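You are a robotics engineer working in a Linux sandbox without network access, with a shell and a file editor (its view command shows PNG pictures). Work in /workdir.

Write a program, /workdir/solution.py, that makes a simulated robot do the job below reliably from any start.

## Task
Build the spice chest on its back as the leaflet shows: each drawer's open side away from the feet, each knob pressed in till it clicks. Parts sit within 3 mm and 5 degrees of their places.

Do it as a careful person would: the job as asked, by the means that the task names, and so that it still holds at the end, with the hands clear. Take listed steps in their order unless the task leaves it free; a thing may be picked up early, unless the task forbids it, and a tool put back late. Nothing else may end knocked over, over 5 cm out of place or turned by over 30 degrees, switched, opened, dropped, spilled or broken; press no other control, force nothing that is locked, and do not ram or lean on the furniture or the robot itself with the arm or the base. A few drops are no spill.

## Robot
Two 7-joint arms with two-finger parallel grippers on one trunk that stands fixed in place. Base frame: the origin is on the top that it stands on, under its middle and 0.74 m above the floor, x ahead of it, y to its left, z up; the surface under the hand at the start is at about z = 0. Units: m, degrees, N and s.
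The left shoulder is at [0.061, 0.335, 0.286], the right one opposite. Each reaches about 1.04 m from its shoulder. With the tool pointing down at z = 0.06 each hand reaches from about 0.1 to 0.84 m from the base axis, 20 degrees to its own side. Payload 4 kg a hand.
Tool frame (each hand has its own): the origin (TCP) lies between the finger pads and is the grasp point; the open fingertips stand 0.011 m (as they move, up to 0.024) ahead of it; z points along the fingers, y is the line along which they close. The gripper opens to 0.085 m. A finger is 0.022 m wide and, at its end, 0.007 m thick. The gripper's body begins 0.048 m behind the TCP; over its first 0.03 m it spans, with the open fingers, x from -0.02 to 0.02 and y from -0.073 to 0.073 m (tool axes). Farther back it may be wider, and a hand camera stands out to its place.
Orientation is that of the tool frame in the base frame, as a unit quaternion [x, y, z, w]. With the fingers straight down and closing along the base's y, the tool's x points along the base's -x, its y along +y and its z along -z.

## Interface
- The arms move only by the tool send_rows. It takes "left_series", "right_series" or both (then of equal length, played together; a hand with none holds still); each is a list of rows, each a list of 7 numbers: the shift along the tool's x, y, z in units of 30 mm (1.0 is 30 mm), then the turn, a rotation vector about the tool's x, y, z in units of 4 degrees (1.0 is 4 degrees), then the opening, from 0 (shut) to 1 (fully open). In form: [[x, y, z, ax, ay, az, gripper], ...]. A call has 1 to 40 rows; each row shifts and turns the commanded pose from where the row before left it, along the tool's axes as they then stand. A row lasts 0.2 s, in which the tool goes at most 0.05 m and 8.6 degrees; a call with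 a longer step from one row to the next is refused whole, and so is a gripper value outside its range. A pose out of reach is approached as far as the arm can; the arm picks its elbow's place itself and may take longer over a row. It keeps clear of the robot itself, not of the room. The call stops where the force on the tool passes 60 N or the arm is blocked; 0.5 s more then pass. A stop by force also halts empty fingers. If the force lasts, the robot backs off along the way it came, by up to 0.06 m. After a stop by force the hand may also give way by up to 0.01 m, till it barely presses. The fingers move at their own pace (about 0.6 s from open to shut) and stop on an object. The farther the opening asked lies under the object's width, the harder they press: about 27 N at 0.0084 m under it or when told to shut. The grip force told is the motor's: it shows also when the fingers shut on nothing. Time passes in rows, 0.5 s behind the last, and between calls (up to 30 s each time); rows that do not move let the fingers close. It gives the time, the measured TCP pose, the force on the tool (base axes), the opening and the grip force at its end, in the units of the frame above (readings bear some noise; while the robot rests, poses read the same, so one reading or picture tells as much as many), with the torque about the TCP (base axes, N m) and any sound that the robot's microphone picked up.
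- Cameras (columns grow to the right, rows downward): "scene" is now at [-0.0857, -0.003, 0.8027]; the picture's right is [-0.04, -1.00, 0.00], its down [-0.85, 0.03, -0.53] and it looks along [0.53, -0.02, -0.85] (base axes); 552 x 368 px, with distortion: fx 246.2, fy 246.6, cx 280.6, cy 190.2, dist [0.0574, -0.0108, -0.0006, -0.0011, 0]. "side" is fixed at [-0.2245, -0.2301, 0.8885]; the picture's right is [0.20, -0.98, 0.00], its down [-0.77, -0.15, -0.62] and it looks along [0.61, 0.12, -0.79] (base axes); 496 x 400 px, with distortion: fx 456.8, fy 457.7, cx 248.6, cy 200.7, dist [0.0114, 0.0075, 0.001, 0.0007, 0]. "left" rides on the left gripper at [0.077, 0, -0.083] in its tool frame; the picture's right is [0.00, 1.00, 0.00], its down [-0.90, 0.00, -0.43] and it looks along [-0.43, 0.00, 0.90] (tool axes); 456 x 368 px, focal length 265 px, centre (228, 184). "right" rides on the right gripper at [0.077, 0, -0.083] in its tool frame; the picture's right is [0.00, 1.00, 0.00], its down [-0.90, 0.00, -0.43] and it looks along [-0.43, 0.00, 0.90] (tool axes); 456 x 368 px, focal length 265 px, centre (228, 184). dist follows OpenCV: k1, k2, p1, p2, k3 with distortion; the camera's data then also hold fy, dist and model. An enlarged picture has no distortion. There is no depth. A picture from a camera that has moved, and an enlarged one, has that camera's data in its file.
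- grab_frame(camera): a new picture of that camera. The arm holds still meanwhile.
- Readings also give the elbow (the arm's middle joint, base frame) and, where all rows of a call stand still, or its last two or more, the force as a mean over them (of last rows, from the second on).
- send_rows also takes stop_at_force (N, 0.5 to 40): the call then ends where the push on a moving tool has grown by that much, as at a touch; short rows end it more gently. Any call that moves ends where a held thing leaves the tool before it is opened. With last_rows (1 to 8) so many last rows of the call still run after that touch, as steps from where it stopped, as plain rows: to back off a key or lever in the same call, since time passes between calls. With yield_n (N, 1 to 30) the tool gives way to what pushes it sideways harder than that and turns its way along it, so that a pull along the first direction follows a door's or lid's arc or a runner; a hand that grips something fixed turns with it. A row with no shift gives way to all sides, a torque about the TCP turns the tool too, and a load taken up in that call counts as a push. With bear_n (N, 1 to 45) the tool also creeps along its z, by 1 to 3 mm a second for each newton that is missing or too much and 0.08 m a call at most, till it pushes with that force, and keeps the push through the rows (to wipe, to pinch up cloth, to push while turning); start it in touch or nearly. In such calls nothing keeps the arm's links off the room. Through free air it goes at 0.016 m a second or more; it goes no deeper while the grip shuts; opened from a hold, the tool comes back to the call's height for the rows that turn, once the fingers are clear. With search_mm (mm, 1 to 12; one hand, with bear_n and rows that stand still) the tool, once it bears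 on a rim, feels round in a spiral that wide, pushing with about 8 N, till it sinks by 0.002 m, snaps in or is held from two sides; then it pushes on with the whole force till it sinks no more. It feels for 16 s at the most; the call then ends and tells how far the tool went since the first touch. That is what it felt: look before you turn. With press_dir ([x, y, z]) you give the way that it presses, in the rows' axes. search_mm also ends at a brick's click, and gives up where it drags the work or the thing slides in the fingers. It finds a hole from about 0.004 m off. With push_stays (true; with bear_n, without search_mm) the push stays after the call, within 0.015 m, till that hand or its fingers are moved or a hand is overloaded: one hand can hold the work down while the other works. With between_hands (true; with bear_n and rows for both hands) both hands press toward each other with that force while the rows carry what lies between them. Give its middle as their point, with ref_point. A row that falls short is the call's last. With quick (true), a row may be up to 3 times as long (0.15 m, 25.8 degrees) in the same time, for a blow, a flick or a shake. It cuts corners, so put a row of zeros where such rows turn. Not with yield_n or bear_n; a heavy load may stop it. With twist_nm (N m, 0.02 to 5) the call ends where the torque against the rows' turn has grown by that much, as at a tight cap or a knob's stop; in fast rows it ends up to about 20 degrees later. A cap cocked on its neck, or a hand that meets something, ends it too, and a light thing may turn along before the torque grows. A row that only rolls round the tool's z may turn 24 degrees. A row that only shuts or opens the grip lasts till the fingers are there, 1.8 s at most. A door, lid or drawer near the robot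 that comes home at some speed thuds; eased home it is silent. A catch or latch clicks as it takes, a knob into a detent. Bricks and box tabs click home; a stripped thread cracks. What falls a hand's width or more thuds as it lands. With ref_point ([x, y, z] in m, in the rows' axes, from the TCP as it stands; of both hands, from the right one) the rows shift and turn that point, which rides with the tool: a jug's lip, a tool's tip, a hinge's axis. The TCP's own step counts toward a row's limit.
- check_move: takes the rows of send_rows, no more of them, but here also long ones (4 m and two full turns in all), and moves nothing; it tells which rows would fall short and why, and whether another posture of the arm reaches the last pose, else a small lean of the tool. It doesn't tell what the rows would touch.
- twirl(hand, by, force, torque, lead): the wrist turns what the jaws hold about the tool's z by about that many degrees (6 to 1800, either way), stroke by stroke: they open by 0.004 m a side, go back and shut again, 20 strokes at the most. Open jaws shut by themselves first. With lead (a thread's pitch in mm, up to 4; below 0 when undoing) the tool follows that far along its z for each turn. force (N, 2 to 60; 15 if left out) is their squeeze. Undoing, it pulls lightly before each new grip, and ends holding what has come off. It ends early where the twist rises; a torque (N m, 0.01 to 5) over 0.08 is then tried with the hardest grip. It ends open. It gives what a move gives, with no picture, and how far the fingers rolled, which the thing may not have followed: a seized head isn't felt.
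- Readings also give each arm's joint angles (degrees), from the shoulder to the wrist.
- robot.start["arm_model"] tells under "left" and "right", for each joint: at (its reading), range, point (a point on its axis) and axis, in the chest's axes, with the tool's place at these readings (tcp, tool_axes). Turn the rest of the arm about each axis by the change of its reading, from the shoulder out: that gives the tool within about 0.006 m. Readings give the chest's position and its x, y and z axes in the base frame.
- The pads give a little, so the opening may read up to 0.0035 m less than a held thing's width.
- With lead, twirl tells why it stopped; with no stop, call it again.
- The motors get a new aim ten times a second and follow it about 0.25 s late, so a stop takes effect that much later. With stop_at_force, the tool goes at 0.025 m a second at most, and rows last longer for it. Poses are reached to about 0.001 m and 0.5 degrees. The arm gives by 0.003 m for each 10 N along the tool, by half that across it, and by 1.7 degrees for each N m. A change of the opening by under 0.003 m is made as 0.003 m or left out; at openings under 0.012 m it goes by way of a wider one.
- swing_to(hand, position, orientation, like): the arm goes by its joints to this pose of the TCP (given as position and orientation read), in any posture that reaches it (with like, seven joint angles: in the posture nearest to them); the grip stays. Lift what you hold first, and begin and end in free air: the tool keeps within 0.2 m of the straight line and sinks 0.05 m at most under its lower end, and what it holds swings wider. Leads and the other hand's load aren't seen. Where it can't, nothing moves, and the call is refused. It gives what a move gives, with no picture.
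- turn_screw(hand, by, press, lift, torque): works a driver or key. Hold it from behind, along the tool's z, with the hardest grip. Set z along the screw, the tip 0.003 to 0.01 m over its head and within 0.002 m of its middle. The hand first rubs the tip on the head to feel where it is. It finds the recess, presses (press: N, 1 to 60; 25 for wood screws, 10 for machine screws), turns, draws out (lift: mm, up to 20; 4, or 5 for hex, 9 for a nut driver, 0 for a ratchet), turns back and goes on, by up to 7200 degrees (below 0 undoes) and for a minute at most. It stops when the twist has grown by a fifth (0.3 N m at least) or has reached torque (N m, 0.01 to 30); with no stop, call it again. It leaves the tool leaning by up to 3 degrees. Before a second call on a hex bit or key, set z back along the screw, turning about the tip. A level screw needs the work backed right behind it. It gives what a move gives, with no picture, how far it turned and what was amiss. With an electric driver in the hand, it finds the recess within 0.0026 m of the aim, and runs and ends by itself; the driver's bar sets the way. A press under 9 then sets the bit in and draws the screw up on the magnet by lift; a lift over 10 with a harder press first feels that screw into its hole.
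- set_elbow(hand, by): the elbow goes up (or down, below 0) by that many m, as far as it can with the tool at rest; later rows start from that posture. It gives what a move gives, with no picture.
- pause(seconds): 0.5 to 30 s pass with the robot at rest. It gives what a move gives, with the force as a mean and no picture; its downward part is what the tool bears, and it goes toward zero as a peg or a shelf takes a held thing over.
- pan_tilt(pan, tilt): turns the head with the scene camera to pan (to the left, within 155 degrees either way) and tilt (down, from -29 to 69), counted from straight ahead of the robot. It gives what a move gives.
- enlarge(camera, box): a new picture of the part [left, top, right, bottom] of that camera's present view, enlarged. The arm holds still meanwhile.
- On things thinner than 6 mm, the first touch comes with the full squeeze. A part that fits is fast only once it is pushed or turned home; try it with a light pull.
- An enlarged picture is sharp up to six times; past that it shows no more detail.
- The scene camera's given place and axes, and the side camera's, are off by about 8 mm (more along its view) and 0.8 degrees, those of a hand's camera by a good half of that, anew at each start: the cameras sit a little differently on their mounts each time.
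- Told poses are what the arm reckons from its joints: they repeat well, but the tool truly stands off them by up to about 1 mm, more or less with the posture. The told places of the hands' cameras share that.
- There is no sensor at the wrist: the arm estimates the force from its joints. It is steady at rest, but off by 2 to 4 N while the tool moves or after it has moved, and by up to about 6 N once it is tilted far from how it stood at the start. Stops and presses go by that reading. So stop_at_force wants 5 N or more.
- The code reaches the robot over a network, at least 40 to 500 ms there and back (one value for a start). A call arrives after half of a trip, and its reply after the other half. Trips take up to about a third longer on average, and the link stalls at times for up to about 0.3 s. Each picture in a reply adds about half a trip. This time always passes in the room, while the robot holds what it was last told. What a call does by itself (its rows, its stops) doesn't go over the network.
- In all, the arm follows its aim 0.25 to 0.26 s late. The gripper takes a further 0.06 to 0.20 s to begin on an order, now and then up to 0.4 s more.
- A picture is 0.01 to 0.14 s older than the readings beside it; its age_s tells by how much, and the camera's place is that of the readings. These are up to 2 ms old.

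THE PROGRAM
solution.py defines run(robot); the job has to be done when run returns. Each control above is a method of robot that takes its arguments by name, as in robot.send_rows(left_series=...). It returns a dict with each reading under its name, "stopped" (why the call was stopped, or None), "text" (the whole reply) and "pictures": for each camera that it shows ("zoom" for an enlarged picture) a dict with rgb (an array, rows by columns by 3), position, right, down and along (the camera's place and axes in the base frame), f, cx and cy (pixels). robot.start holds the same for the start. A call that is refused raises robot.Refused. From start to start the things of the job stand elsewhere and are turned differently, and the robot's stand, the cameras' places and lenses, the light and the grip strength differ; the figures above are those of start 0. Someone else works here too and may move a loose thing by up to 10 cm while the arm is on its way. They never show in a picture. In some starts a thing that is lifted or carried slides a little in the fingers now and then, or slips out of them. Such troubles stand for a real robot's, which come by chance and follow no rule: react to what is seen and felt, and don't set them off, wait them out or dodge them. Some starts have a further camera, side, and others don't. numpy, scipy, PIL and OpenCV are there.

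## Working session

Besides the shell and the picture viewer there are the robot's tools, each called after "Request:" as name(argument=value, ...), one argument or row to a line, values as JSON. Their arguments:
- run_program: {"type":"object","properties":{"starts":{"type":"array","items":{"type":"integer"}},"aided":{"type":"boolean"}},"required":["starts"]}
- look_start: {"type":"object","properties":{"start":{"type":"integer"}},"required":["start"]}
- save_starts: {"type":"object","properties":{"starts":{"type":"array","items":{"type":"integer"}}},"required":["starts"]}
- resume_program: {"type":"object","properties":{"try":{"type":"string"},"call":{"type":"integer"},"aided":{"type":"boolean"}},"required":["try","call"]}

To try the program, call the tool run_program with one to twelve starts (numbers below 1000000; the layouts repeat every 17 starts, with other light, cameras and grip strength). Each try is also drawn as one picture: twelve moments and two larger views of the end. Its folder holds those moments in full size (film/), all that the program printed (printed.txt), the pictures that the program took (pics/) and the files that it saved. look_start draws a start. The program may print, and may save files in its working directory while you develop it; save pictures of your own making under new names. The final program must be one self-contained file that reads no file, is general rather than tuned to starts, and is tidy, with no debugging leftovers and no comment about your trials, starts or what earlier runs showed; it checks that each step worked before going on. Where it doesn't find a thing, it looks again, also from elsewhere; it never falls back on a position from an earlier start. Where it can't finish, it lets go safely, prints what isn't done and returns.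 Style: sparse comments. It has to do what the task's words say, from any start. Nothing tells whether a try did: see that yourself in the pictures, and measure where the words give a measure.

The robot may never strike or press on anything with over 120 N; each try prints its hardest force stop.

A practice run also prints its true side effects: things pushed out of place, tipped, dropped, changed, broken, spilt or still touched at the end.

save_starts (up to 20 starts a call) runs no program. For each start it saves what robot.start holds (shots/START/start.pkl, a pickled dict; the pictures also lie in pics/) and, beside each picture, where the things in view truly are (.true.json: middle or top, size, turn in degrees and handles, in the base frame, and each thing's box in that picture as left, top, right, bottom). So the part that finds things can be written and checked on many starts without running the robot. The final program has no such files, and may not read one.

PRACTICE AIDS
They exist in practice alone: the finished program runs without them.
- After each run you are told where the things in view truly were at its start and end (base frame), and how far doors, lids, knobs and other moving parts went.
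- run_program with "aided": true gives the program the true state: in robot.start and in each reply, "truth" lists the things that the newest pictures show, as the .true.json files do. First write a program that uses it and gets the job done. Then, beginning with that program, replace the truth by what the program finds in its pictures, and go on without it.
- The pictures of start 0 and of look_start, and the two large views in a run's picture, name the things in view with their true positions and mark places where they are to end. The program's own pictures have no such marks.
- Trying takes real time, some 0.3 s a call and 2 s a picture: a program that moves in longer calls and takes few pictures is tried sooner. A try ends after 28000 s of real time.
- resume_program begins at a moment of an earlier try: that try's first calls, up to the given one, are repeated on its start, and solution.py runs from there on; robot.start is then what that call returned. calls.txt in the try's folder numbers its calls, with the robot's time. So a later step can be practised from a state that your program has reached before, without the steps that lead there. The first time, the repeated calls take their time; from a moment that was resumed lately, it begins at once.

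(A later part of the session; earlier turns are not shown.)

Request:
run_program(
  starts=[500004,500005,500006,500007,500008,500009,500010,500011,500012,500013],
)

```text
start 500004: the program ran to its end; ended at 2171 s after 1001 calls; force stops 0; side effects: none; picture: runs/043_start500004/film.png
truly, at the start (base frame, m): spice chest carcass middle [0.444, 0.035, 0.047], turned 84.0 degrees; single groove shelf middle [0.176, 0.049, 0.046], turned 5.0 degrees; double groove shelf middle [0.172, 0.091, 0.046], turned 5.0 degrees; wide divider middle [0.135, 0.003, 0.046], turned 5.0 degrees; narrow divider middle [0.225, 0.012, 0.046], turned 5.0 degrees; long drawer box middle [0.807, 0.195, 0.04], turned -110.0 degrees; deep drawer box middle [0.681, -0.026, 0.04], turned 61.0 degrees; deep drawer box middle [0.819, -0.051, 0.04], turned 167.0 degrees; shallow drawer box middle [0.641, 0.07, 0.04], turned -178.0 degrees; shallow drawer box middle [0.655, -0.161, 0.04], turned -10.0 degrees; turned walnut knob middle [0.327, -0.124, 0.008], turned -148.0 degrees; turned walnut knob middle [0.136, -0.179, 0.008], turned -98.0 degrees; turned walnut knob middle [0.404, -0.197, 0.008], turned -27.0 degrees; turned walnut knob middle [0.286, -0.066, 0.008], turned -134.0 degrees; turned walnut knob middle [0.222, 0.157, 0.008], turned -122.0 degrees; turned walnut knob middle [0.096, -0.159, 0.008], turned -6.0 degrees
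truly, at the end (base frame, m): spice chest carcass middle [0.443, 0.036, 0.047], turned 84.0 degrees; single groove shelf middle [0.457, 0.034, 0.046], turned 84.0 degrees; double groove shelf middle [0.405, 0.04, 0.046], turned 84.0 degrees; wide divider middle [0.431, 0.037, 0.046], turned -6.0 degrees; narrow divider middle [0.383, 0.042, 0.046], turned -6.0 degrees; long drawer box middle [0.486, 0.031, 0.046], turned 84.0 degrees; deep drawer box middle [0.426, -0.006, 0.046], turned 84.0 degrees; deep drawer box middle [0.435, 0.08, 0.046], turned 84.0 degrees; shallow drawer box middle [0.379, -0.001, 0.046], turned 84.0 degrees; shallow drawer box middle [0.388, 0.085, 0.046], turned 84.0 degrees; turned walnut knob middle [0.482, -0.012, 0.093], turned -96.0 degrees; turned walnut knob middle [0.136, -0.179, 0.008], turned -98.0 degrees; turned walnut knob middle [0.426, -0.006, 0.093], turned -6.0 degrees; turned walnut knob middle [0.491, 0.075, 0.093], turned -5.0 degrees; turned walnut knob middle [0.144, 0.335, 0.016], turned 104.0 degrees; turned walnut knob middle [0.096, -0.159, 0.008], turned -6.0 degrees
Setback: a long drawer is not where it was
Setback: a knob slipped out of the right hand
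Setback: a knob is not where it was
Setback: the left hand did not get hold of a knob
Setback: the left hand did not get hold of a knob
Setback: the left hand did not get hold of a knob
Setback: the left hand did not get hold of a knob
Setback: the left hand did not get hold of a knob
Setback: the left hand did not get hold of a knob
Setback: the left hand did not get hold of a knob
Setback: the left hand did not get hold of a knob
Setback: the left hand did not get hold of a knob
Setback: the left hand did not get hold of a knob
Stopped: a knob is not in its place: the left hand did not get hold of a knob
Not fitted: knob, knob, knob

start 500005: the program ran to its end; ended at 1959 s after 897 calls; force stops 0; side effects: none; picture: runs/043_start500005/film.png
truly, at the start (base frame, m): spice chest carcass middle [0.47, -0.004, 0.047], turned 0.0 degrees; single groove shelf middle [0.182, 0.079, 0.046], turned -15.0 degrees; double groove shelf middle [0.193, 0.12, 0.046], turned -15.0 degrees; wide divider middle [0.128, 0.05, 0.046], turned -15.0 degrees; narrow divider middle [0.215, 0.027, 0.046], turned -15.0 degrees; long drawer box middle [0.696, -0.022, 0.04], turned -59.0 degrees; deep drawer box middle [0.851, -0.115, 0.04], turned 149.0 degrees; deep drawer box middle [0.726, -0.234, 0.04], turned -102.0 degrees; shallow drawer box middle [0.431, -0.217, 0.04], turned -96.0 degrees; shallow drawer box middle [0.884, 0.048, 0.04], turned -76.0 degrees; turned walnut knob middle [0.335, 0.092, 0.008], turned -139.0 degrees; turned walnut knob middle [0.362, -0.19, 0.008], turned -152.0 degrees; turned walnut knob middle [0.108, -0.088, 0.008], turned -152.0 degrees; turned walnut knob middle [0.305, -0.065, 0.009], turned 157.0 degrees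; turned walnut knob middle [0.32, -0.153, 0.008], turned 38.0 degrees; turned walnut knob middle [0.273, -0.216, 0.008], turned -130.0 degrees
truly, at the end (base frame, m): spice chest carcass middle [0.47, -0.005, 0.047], turned 0.0 degrees; single groove shelf middle [0.47, -0.018, 0.046], turned 0.0 degrees; double groove shelf middle [0.47, 0.034, 0.046], turned 0.0 degrees; wide divider middle [0.47, 0.008, 0.046], turned -90.0 degrees; narrow divider middle [0.47, 0.056, 0.046], turned -90.0 degrees; long drawer box middle [0.471, -0.049, 0.046], turned 0.0 degrees; deep drawer box middle [0.513, 0.008, 0.046], turned 0.0 degrees; deep drawer box middle [0.426, 0.008, 0.046], turned 0.0 degrees; shallow drawer box middle [0.427, 0.056, 0.046], turned 0.0 degrees; shallow drawer box middle [0.513, 0.056, 0.046], turned 0.0 degrees; turned walnut knob middle [0.426, 0.008, 0.093], turned -62.0 degrees; turned walnut knob middle [0.514, -0.049, 0.093], turned -29.0 degrees; turned walnut knob middle [0.427, 0.056, 0.093], turned 0.0 degrees; turned walnut knob middle [0.427, -0.049, 0.093], turned -130.0 degrees; turned walnut knob middle [0.513, 0.056, 0.093], turned -24.0 degrees; turned walnut knob middle [0.513, 0.008, 0.093], turned -44.0 degrees
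Setback: a single groove shelf slipped out of the left hand
Setback: a deep drawer slipped out of the right hand
Setback: a deep drawer slipped out of the right hand
Setback: a knob slipped out of the right hand
Setback: a knob is not where it was
The spice chest is built.

start 500006: the program ran to its end; ended at 1462 s after 691 calls; force stops 0; side effects: none; picture: runs/043_start500006/film.png
truly, at the start (base frame, m): spice chest carcass middle [0.207, 0.16, 0.047], turned 7.0 degrees; single groove shelf middle [0.435, 0.497, 0.046], turned -82.0 degrees; double groove shelf middle [0.477, 0.502, 0.046], turned -82.0 degrees; wide divider middle [0.387, 0.536, 0.046], turned -82.0 degrees; narrow divider middle [0.399, 0.447, 0.046], turned -82.0 degrees; long drawer box middle [0.175, -0.058, 0.04], turned -104.0 degrees; deep drawer box middle [0.41, 0.113, 0.04], turned 93.0 degrees; deep drawer box middle [0.288, -0.04, 0.04], turned -69.0 degrees; shallow drawer box middle [0.438, -0.05, 0.04], turned 11.0 degrees; shallow drawer box middle [0.375, -0.21, 0.04], turned -78.0 degrees; turned walnut knob middle [0.157, 0.543, 0.008], turned 94.0 degrees; turned walnut knob middle [0.239, 0.361, 0.008], turned -5.0 degrees; turned walnut knob middle [0.385, 0.303, 0.008], turned -56.0 degrees; turned walnut knob middle [0.105, 0.511, 0.008], turned 74.0 degrees; turned walnut knob middle [0.122, 0.423, 0.008], turned -37.0 degrees; turned walnut knob middle [0.377, 0.357, 0.008], turned 131.0 degrees
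truly, at the end (base frame, m): spice chest carcass middle [0.207, 0.16, 0.047], turned 7.0 degrees; single groove shelf middle [0.208, 0.146, 0.046], turned 7.0 degrees; double groove shelf middle [0.202, 0.198, 0.046], turned 7.0 degrees; wide divider middle [0.205, 0.172, 0.046], turned -83.0 degrees; narrow divider middle [0.199, 0.22, 0.046], turned -83.0 degrees; long drawer box middle [0.212, 0.116, 0.046], turned 7.0 degrees; deep drawer box middle [0.248, 0.178, 0.046], turned 7.0 degrees; deep drawer box middle [0.162, 0.167, 0.046], turned 7.0 degrees; shallow drawer box middle [0.156, 0.215, 0.046], turned 7.0 degrees; shallow drawer box middle [0.242, 0.226, 0.046], turned 7.0 degrees; turned walnut knob middle [0.242, 0.226, 0.093], turned -38.0 degrees; turned walnut knob middle [0.169, 0.111, 0.093], turned 37.0 degrees; turned walnut knob middle [0.255, 0.122, 0.093], turned -68.0 degrees; turned walnut knob middle [0.156, 0.215, 0.093], turned 7.0 degrees; turned walnut knob middle [0.162, 0.167, 0.093], turned -67.0 degrees; turned walnut knob middle [0.248, 0.178, 0.093], turned -53.0 degrees
Setback: a long drawer is not where it was
The spice chest is built.

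start 500007: the program ran to its end; ended at 1347 s after 652 calls; force stops 0; side effects: none; picture: runs/043_start500007/film.png
truly, at the start (base frame, m): spice chest carcass middle [0.274, 0.23, 0.047], turned -81.0 degrees; single groove shelf middle [0.399, 0.493, 0.046], turned -88.0 degrees; double groove shelf middle [0.441, 0.495, 0.046], turned -88.0 degrees; wide divider middle [0.355, 0.537, 0.046], turned -88.0 degrees; narrow divider middle [0.359, 0.447, 0.046], turned -88.0 degrees; long drawer box middle [0.17, -0.063, 0.04], turned 67.0 degrees; deep drawer box middle [0.47, 0.196, 0.04], turned -33.0 degrees; deep drawer box middle [0.288, -0.186, 0.04], turned 142.0 degrees; shallow drawer box middle [0.366, -0.01, 0.04], turned -45.0 degrees; shallow drawer box middle [0.473, -0.078, 0.04], turned 26.0 degrees; turned walnut knob middle [0.133, 0.541, 0.008], turned 136.0 degrees; turned walnut knob middle [0.184, 0.597, 0.008], turned -83.0 degrees; turned walnut knob middle [0.205, 0.392, 0.008], turned 132.0 degrees; turned walnut knob middle [0.306, 0.627, 0.008], turned 25.0 degrees; turned walnut knob middle [0.457, 0.368, 0.008], turned -27.0 degrees; turned walnut knob middle [0.126, 0.238, 0.008], turned -109.0 degrees
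truly, at the end (base frame, m): spice chest carcass middle [0.274, 0.231, 0.047], turned -81.0 degrees; single groove shelf middle [0.261, 0.229, 0.046], turned -81.0 degrees; double groove shelf middle [0.312, 0.237, 0.046], turned -81.0 degrees; wide divider middle [0.286, 0.233, 0.046], turned 9.0 degrees; narrow divider middle [0.333, 0.24, 0.046], turned 9.0 degrees; long drawer box middle [0.232, 0.224, 0.046], turned -81.0 degrees; deep drawer box middle [0.28, 0.276, 0.046], turned -81.0 degrees; deep drawer box middle [0.293, 0.189, 0.046], turned -81.0 degrees; shallow drawer box middle [0.327, 0.283, 0.046], turned -81.0 degrees; shallow drawer box middle [0.34, 0.198, 0.046], turned -81.0 degrees; turned walnut knob middle [0.293, 0.189, 0.093], turned -51.0 degrees; turned walnut knob middle [0.327, 0.283, 0.093], turned -21.0 degrees; turned walnut knob middle [0.238, 0.181, 0.093], turned 39.0 degrees; turned walnut knob middle [0.34, 0.198, 0.093], turned -30.0 degrees; turned walnut knob middle [0.28, 0.276, 0.093], turned -21.0 degrees; turned walnut knob middle [0.225, 0.267, 0.093], turned -87.0 degrees
The spice chest is built.

start 500008: the program ran to its end; ended at 1499 s after 635 calls; force stops 0; side effects: none; picture: runs/043_start500008/film.png
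truly, at the start (base frame, m): spice chest carcass middle [0.296, 0.23, 0.047], turned -90.0 degrees; single groove shelf middle [0.321, 0.496, 0.046], turned -92.0 degrees; double groove shelf middle [0.363, 0.494, 0.046], turned -92.0 degrees; wide divider middle [0.281, 0.542, 0.046], turned -92.0 degrees; narrow divider middle [0.277, 0.453, 0.046], turned -92.0 degrees; long drawer box middle [0.135, 0.012, 0.04], turned -72.0 degrees; deep drawer box middle [0.296, 0.003, 0.04], turned -23.0 degrees; deep drawer box middle [0.51, 0.034, 0.04], turned 14.0 degrees; shallow drawer box middle [0.444, 0.18, 0.04], turned -111.0 degrees; shallow drawer box middle [0.522, -0.121, 0.04], turned 31.0 degrees; turned walnut knob middle [0.187, 0.632, 0.008], turned -50.0 degrees; turned walnut knob middle [0.437, 0.445, 0.008], turned 98.0 degrees; turned walnut knob middle [0.176, 0.312, 0.008], turned -45.0 degrees; turned walnut knob middle [0.094, 0.397, 0.008], turned -158.0 degrees; turned walnut knob middle [0.124, 0.511, 0.008], turned 171.0 degrees; turned walnut knob middle [0.121, 0.593, 0.008], turned 121.0 degrees
truly, at the end (base frame, m): spice chest carcass middle [0.296, 0.23, 0.047], turned -90.0 degrees; single groove shelf middle [0.282, 0.23, 0.046], turned -90.0 degrees; double groove shelf middle [0.334, 0.23, 0.046], turned -90.0 degrees; wide divider middle [0.308, 0.23, 0.046], turned 0.0 degrees; narrow divider middle [0.356, 0.23, 0.046], turned 0.0 degrees; long drawer box middle [0.253, 0.229, 0.046], turned -90.0 degrees; deep drawer box middle [0.308, 0.274, 0.046], turned -90.0 degrees; deep drawer box middle [0.309, 0.186, 0.046], turned -90.0 degrees; shallow drawer box middle [0.356, 0.274, 0.046], turned -90.0 degrees; shallow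 drawer box middle [0.356, 0.187, 0.046], turned -90.0 degrees; turned walnut knob middle [0.356, 0.274, 0.093], turned -30.0 degrees; turned walnut knob middle [0.308, 0.274, 0.093], turned -35.0 degrees; turned walnut knob middle [0.253, 0.273, 0.093], turned 2.0 degrees; turned walnut knob middle [0.253, 0.186, 0.093], turned -45.0 degrees; turned walnut knob middle [0.309, 0.186, 0.093], turned -46.0 degrees; turned walnut knob middle [0.356, 0.187, 0.093], turned -44.0 degrees
Setback: a knob is not where it was
The spice chest is built.

start 500009: the program ran to its end; ended at 1224 s after 632 calls; force stops 0; side effects: none; picture: runs/043_start500009/film.png
truly, at the start (base frame, m): spice chest carcass middle [0.275, 0.141, 0.047], turned 178.0 degrees; single groove shelf middle [0.393, 0.458, 0.046], turned -104.0 degrees; double groove shelf middle [0.434, 0.448, 0.046], turned -104.0 degrees; wide divider middle [0.363, 0.511, 0.046], turned -104.0 degrees; narrow divider middle [0.342, 0.424, 0.046], turned -104.0 degrees; long drawer box middle [0.116, -0.021, 0.04], turned -96.0 degrees; deep drawer box middle [0.367, -0.04, 0.04], turned 152.0 degrees; deep drawer box middle [0.45, -0.191, 0.04], turned 145.0 degrees; shallow drawer box middle [0.244, -0.17, 0.04], turned -93.0 degrees; shallow drawer box middle [0.428, 0.144, 0.04], turned -111.0 degrees; turned walnut knob middle [0.359, 0.625, 0.008], turned 62.0 degrees; turned walnut knob middle [0.1, 0.162, 0.008], turned 140.0 degrees; turned walnut knob middle [0.456, 0.307, 0.008], turned 177.0 degrees; turned walnut knob middle [0.135, 0.55, 0.008], turned 62.0 degrees; turned walnut knob middle [0.226, 0.597, 0.008], turned 114.0 degrees; turned walnut knob middle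 [0.129, 0.576, 0.008], turned -99.0 degrees
truly, at the end (base frame, m): spice chest carcass middle [0.276, 0.141, 0.047], turned 178.0 degrees; single groove shelf middle [0.276, 0.155, 0.046], turned 178.0 degrees; double groove shelf middle [0.275, 0.103, 0.046], turned 178.0 degrees; wide divider middle [0.276, 0.129, 0.046], turned -92.0 degrees; narrow divider middle [0.274, 0.081, 0.046], turned -92.0 degrees; long drawer box middle [0.277, 0.185, 0.046], turned 178.0 degrees; deep drawer box middle [0.319, 0.127, 0.046], turned 178.0 degrees; deep drawer box middle [0.232, 0.13, 0.046], turned 179.0 degrees; shallow drawer box middle [0.23, 0.082, 0.046], turned 178.0 degrees; shallow drawer box middle [0.317, 0.079, 0.046], turned 178.0 degrees; turned walnut knob middle [0.232, 0.13, 0.093], turned -62.0 degrees; turned walnut knob middle [0.234, 0.186, 0.093], turned -1.0 degrees; turned walnut knob middle [0.321, 0.183, 0.093], turned -47.0 degrees; turned walnut knob middle [0.317, 0.079, 0.093], turned -3.0 degrees; turned walnut knob middle [0.319, 0.127, 0.093], turned -42.0 degrees; turned walnut knob middle [0.23, 0.082, 0.093], turned -76.0 degrees
The spice chest is built.

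start 500010: the program ran to its end; ended at 1811 s after 730 calls; force stops 0; side effects: none; picture: runs/043_start500010/film.png
truly, at the start (base frame, m): spice chest carcass middle [0.315, -0.019, 0.047], turned 9.0 degrees; single groove shelf middle [0.27, 0.228, 0.046], turned -87.0 degrees; double groove shelf middle [0.312, 0.23, 0.046], turned -87.0 degrees; wide divider middle [0.226, 0.271, 0.046], turned -87.0 degrees; narrow divider middle [0.23, 0.181, 0.046], turned -87.0 degrees; long drawer box middle [0.101, -0.001, 0.04], turned 86.0 degrees; deep drawer box middle [0.285, -0.277, 0.04], turned 51.0 degrees; deep drawer box middle [0.132, -0.158, 0.04], turned -125.0 degrees; shallow drawer box middle [-0.066, -0.137, 0.04], turned 62.0 degrees; shallow drawer box middle [0.468, -0.301, 0.04], turned 8.0 degrees; turned walnut knob middle [0.422, 0.186, 0.008], turned -84.0 degrees; turned walnut knob middle [0.093, 0.203, 0.008], turned -7.0 degrees; turned walnut knob middle [0.135, 0.339, 0.008], turned 38.0 degrees; turned walnut knob middle [0.385, 0.324, 0.008], turned 71.0 degrees; turned walnut knob middle [0.078, 0.144, 0.008], turned -73.0 degrees; turned walnut knob middle [0.368, 0.194, 0.008], turned -147.0 degrees
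truly, at the end (base frame, m): spice chest carcass middle [0.317, -0.037, 0.047], turned 9.0 degrees; single groove shelf middle [0.319, -0.05, 0.046], turned 9.0 degrees; double groove shelf middle [0.311, 0.001, 0.046], turned 9.0 degrees; wide divider middle [0.315, -0.024, 0.046], turned -81.0 degrees; narrow divider middle [0.307, 0.023, 0.046], turned 99.0 degrees; long drawer box middle [0.324, -0.079, 0.046], turned 9.0 degrees; deep drawer box middle [0.357, -0.017, 0.046], turned 9.0 degrees; deep drawer box middle [0.272, -0.031, 0.046], turned 9.0 degrees; shallow drawer box middle [0.264, 0.016, 0.046], turned 9.0 degrees; shallow drawer box middle [0.351, 0.03, 0.046], turned 9.0 degrees; turned walnut knob middle [0.367, -0.072, 0.093], turned 22.0 degrees; turned walnut knob middle [0.264, 0.016, 0.093], turned -142.0 degrees; turned walnut knob middle [0.351, 0.03, 0.093], turned -140.0 degrees; turned walnut knob middle [0.357, -0.017, 0.093], turned -80.0 degrees; turned walnut knob middle [0.272, -0.031, 0.093], turned -80.0 degrees; turned walnut knob middle [0.281, -0.086, 0.093], turned -81.0 degrees
Setback: a shallow drawer slipped out of the right hand
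Setback: the left arm fell short
Setback: the left arm fell short
Setback: a knob slipped out of the right hand
The spice chest is built.

start 500011: the program ran to its end; ended at 1486 s after 656 calls; force stops 0; side effects: none; picture: runs/043_start500011/film.png
truly, at the start (base frame, m): spice chest carcass middle [0.314, -0.033, 0.047], turned -96.0 degrees; single groove shelf middle [0.343, 0.199, 0.046], turned -80.0 degrees; double groove shelf middle [0.384, 0.207, 0.046], turned -80.0 degrees; wide divider middle [0.294, 0.237, 0.046], turned -80.0 degrees; narrow divider middle [0.309, 0.148, 0.046], turned -80.0 degrees; long drawer box middle [0.511, -0.359, 0.04], turned 116.0 degrees; deep drawer box middle [0.2, -0.193, 0.04], turned 14.0 degrees; deep drawer box middle [0.365, -0.196, 0.04], turned 11.0 degrees; shallow drawer box middle [0.39, -0.315, 0.04], turned -95.0 degrees; shallow drawer box middle [0.322, -0.405, 0.04], turned 98.0 degrees; turned walnut knob middle [0.133, 0.302, 0.008], turned 130.0 degrees; turned walnut knob middle [0.479, 0.132, 0.008], turned -10.0 degrees; turned walnut knob middle [0.104, 0.015, 0.008], turned 158.0 degrees; turned walnut knob middle [0.446, 0.163, 0.008], turned -177.0 degrees; turned walnut knob middle [0.149, 0.228, 0.008], turned 68.0 degrees; turned walnut knob middle [0.106, 0.192, 0.008], turned -154.0 degrees
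truly, at the end (base frame, m): spice chest carcass middle [0.314, -0.033, 0.047], turned -96.0 degrees; single groove shelf middle [0.301, -0.032, 0.046], turned -96.0 degrees; double groove shelf middle [0.353, -0.037, 0.046], turned -96.0 degrees; wide divider middle [0.327, -0.034, 0.046], turned -6.0 degrees; narrow divider middle [0.374, -0.04, 0.046], turned -5.0 degrees; long drawer box middle [0.271, -0.029, 0.046], turned -96.0 degrees; deep drawer box middle [0.323, -0.078, 0.046], turned -96.0 degrees; deep drawer box middle [0.332, 0.009, 0.046], turned -96.0 degrees; shallow drawer box middle [0.379, 0.004, 0.046], turned -96.0 degrees; shallow drawer box middle [0.37, -0.083, 0.046], turned -96.0 degrees; turned walnut knob middle [0.37, -0.083, 0.093], turned -95.0 degrees; turned walnut knob middle [0.267, -0.072, 0.093], turned 39.0 degrees; turned walnut knob middle [0.276, 0.014, 0.093], turned -63.0 degrees; turned walnut knob middle [0.332, 0.009, 0.093], turned -66.0 degrees; turned walnut knob middle [0.379, 0.004, 0.093], turned 24.0 degrees; turned walnut knob middle [0.323, -0.078, 0.093], turned -64.0 degrees
The spice chest is built.

start 500012: the program ran to its end; ended at 1269 s after 568 calls; force stops 0; side effects: none; picture: runs/043_start500012/film.png
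truly, at the start (base frame, m): spice chest carcass middle [0.296, -0.07, 0.047], turned -90.0 degrees; single groove shelf middle [0.329, 0.237, 0.046], turned -85.0 degrees; double groove shelf middle [0.371, 0.24, 0.046], turned -85.0 degrees; wide divider middle [0.283, 0.278, 0.046], turned -85.0 degrees; narrow divider middle [0.291, 0.188, 0.046], turned -85.0 degrees; long drawer box middle [0.058, -0.167, 0.04], turned -138.0 degrees; deep drawer box middle [0.28, -0.252, 0.04], turned -86.0 degrees; deep drawer box middle [0.44, -0.365, 0.04], turned -32.0 degrees; shallow drawer box middle [0.451, 0.017, 0.04], turned 107.0 degrees; shallow drawer box middle [0.465, -0.103, 0.04], turned -92.0 degrees; turned walnut knob middle [0.421, 0.106, 0.008], turned -130.0 degrees; turned walnut knob middle [0.427, 0.242, 0.008], turned -152.0 degrees; turned walnut knob middle [0.227, 0.31, 0.008], turned 53.0 degrees; turned walnut knob middle [0.187, 0.298, 0.008], turned -143.0 degrees; turned walnut knob middle [0.085, -0.018, 0.008], turned -135.0 degrees; turned walnut knob middle [0.158, 0.003, 0.008], turned 68.0 degrees
truly, at the end (base frame, m): spice chest carcass middle [0.295, -0.07, 0.047], turned -90.0 degrees; single groove shelf middle [0.282, -0.071, 0.046], turned -90.0 degrees; double groove shelf middle [0.334, -0.07, 0.046], turned -90.0 degrees; wide divider middle [0.308, -0.07, 0.046], turned 0.0 degrees; narrow divider middle [0.356, -0.07, 0.046], turned 0.0 degrees; long drawer box middle [0.252, -0.071, 0.046], turned -90.0 degrees; deep drawer box middle [0.308, -0.027, 0.046], turned -90.0 degrees; deep drawer box middle [0.308, -0.114, 0.046], turned -90.0 degrees; shallow drawer box middle [0.356, -0.026, 0.046], turned -90.0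 degrees; shallow drawer box middle [0.356, -0.113, 0.046], turned -90.0 degrees; turned walnut knob middle [0.308, -0.027, 0.093], turned 30.0 degrees; turned walnut knob middle [0.308, -0.114, 0.093], turned -90.0 degrees; turned walnut knob middle [0.356, -0.026, 0.093], turned -60.0 degrees; turned walnut knob middle [0.356, -0.113, 0.093], turned -73.0 degrees; turned walnut knob middle [0.252, -0.114, 0.093], turned 29.0 degrees; turned walnut knob middle [0.252, -0.027, 0.093], turned -74.0 degrees
The spice chest is built.

start 500013: the program ran to its end; ended at 1651 s after 832 calls; force stops 0; side effects: none; picture: runs/043_start500013/film.png
truly, at the start (base frame, m): spice chest carcass middle [0.564, -0.091, 0.047], turned 93.0 degrees; single groove shelf middle [0.258, -0.028, 0.046], turned -1.0 degrees; double groove shelf middle [0.259, 0.014, 0.046], turned -1.0 degrees; wide divider middle [0.212, -0.069, 0.046], turned -1.0 degrees; narrow divider middle [0.302, -0.07, 0.046], turned -1.0 degrees; long drawer box middle [0.754, -0.159, 0.04], turned -94.0 degrees; deep drawer box middle [0.409, 0.097, 0.04], turned 177.0 degrees; deep drawer box middle [0.896, -0.094, 0.04], turned -35.0 degrees; shallow drawer box middle [0.747, 0.004, 0.04], turned 132.0 degrees; shallow drawer box middle [0.889, 0.082, 0.04], turned 102.0 degrees; turned walnut knob middle [0.36, -0.146, 0.008], turned -149.0 degrees; turned walnut knob middle [0.386, -0.26, 0.008], turned -53.0 degrees; turned walnut knob middle [0.373, -0.196, 0.008], turned -30.0 degrees; turned walnut knob middle [0.406, -0.238, 0.008], turned 86.0 degrees; turned walnut knob middle [0.381, 0.046, 0.008], turned 95.0 degrees; turned walnut knob middle [0.607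, -0.252, 0.008], turned 121.0 degrees
truly, at the end (base frame, m): spice chest carcass middle [0.564, -0.09, 0.047], turned 93.0 degrees; single groove shelf middle [0.578, -0.089, 0.046], turned 93.0 degrees; double groove shelf middle [0.526, -0.092, 0.046], turned 93.0 degrees; wide divider middle [0.552, -0.091, 0.046], turned 3.0 degrees; narrow divider middle [0.504, -0.094, 0.046], turned 3.0 degrees; long drawer box middle [0.608, -0.088, 0.046], turned 93.0 degrees; deep drawer box middle [0.554, -0.134, 0.046], turned 93.0 degrees; deep drawer box middle [0.55, -0.048, 0.046], turned 93.0 degrees; shallow drawer box middle [0.506, -0.137, 0.046], turned 93.0 degrees; shallow drawer box middle [0.502, -0.051, 0.046], turned 93.0 degrees; turned walnut knob middle [0.55, -0.048, 0.093], turned -133.0 degrees; turned walnut knob middle [0.502, -0.051, 0.093], turned -103.0 degrees; turned walnut knob middle [0.506, -0.137, 0.093], turned -163.0 degrees; turned walnut knob middle [0.554, -0.134, 0.093], turned 169.0 degrees; turned walnut knob middle [0.606, -0.045, 0.093], turned 122.0 degrees; turned walnut knob middle [0.61, -0.131, 0.093], turned 77.0 degrees
Setback: a deep drawer slipped out of the left hand
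Setback: a knob slipped out of the left hand
The spice chest is built.
```

```bash
cd /workdir && ls && cmp solution.py final_043.py && echo same && cat runs/043_start500004/printed.txt | tail -40 && wc -l src/*
```

```text
br.sh
build.sh
core.py
dev.py
dev_resume
dev_truth
ed.py
ef.py
final.py
final_042.py
final_043.py
hook_trials.py
kin.py
lg.sh
log.txt
m2.py
m3.py
m4.py
m5.py
m6.py
m_carc.py
mock.py
mont.py
pics
probe_lib.py
rec.py
runs
shots
solution.py
src
src_018
src_040pre
start0
summ.py
t_a.py
t_b.py
t_block.py
t_cal.py
t_carc.py
t_det.py
t_div.py
t_down.py
t_dr.py
t_dr2.py
t_escape.py
t_fall.py
t_feas.py
t_feas2.py
t_feas3.py
t_k.py
t_kg.py
t_kn.py
t_knobs.py
t_mock.py
t_plan.py
t_plan2.py
t_prep.py
t_route.py
t_scene.py
t_seek.py
t_sight.py
t_state.py
t_tmp.py
t_tmp2.py
tail_collect.py
tail_dev.py
tail_final.py
vv.py
same
Setback: a long drawer is not where it was
Setback: a knob slipped out of the right hand
Setback: a knob is not where it was
Setback: the left hand did not get hold of a knob
Setback: the left hand did not get hold of a knob
Setback: the left hand did not get hold of a knob
Setback: the left hand did not get hold of a knob
Setback: the left hand did not get hold of a knob
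Setback: the left hand did not get hold of a knob
Setback: the left hand did not get hold of a knob
Setback: the left hand did not get hold of a knob
Setback: the left hand did not get hold of a knob
Setback: the left hand did not get hold of a knob
Stopped: a knob is not in its place: the left hand did not get hold of a knob
Not fitted: knob, knob, knob
   135 src/a_geom.py
   225 src/b_shapes.py
   158 src/c_arm.py
   270 src/d_vision.py
   297 src/e_rig.py
   190 src/f_find.py
   212 src/f_search.py
   313 src/g_survey.py
   290 src/h_grip.py
   441 src/i_build.py
  2531 total
```

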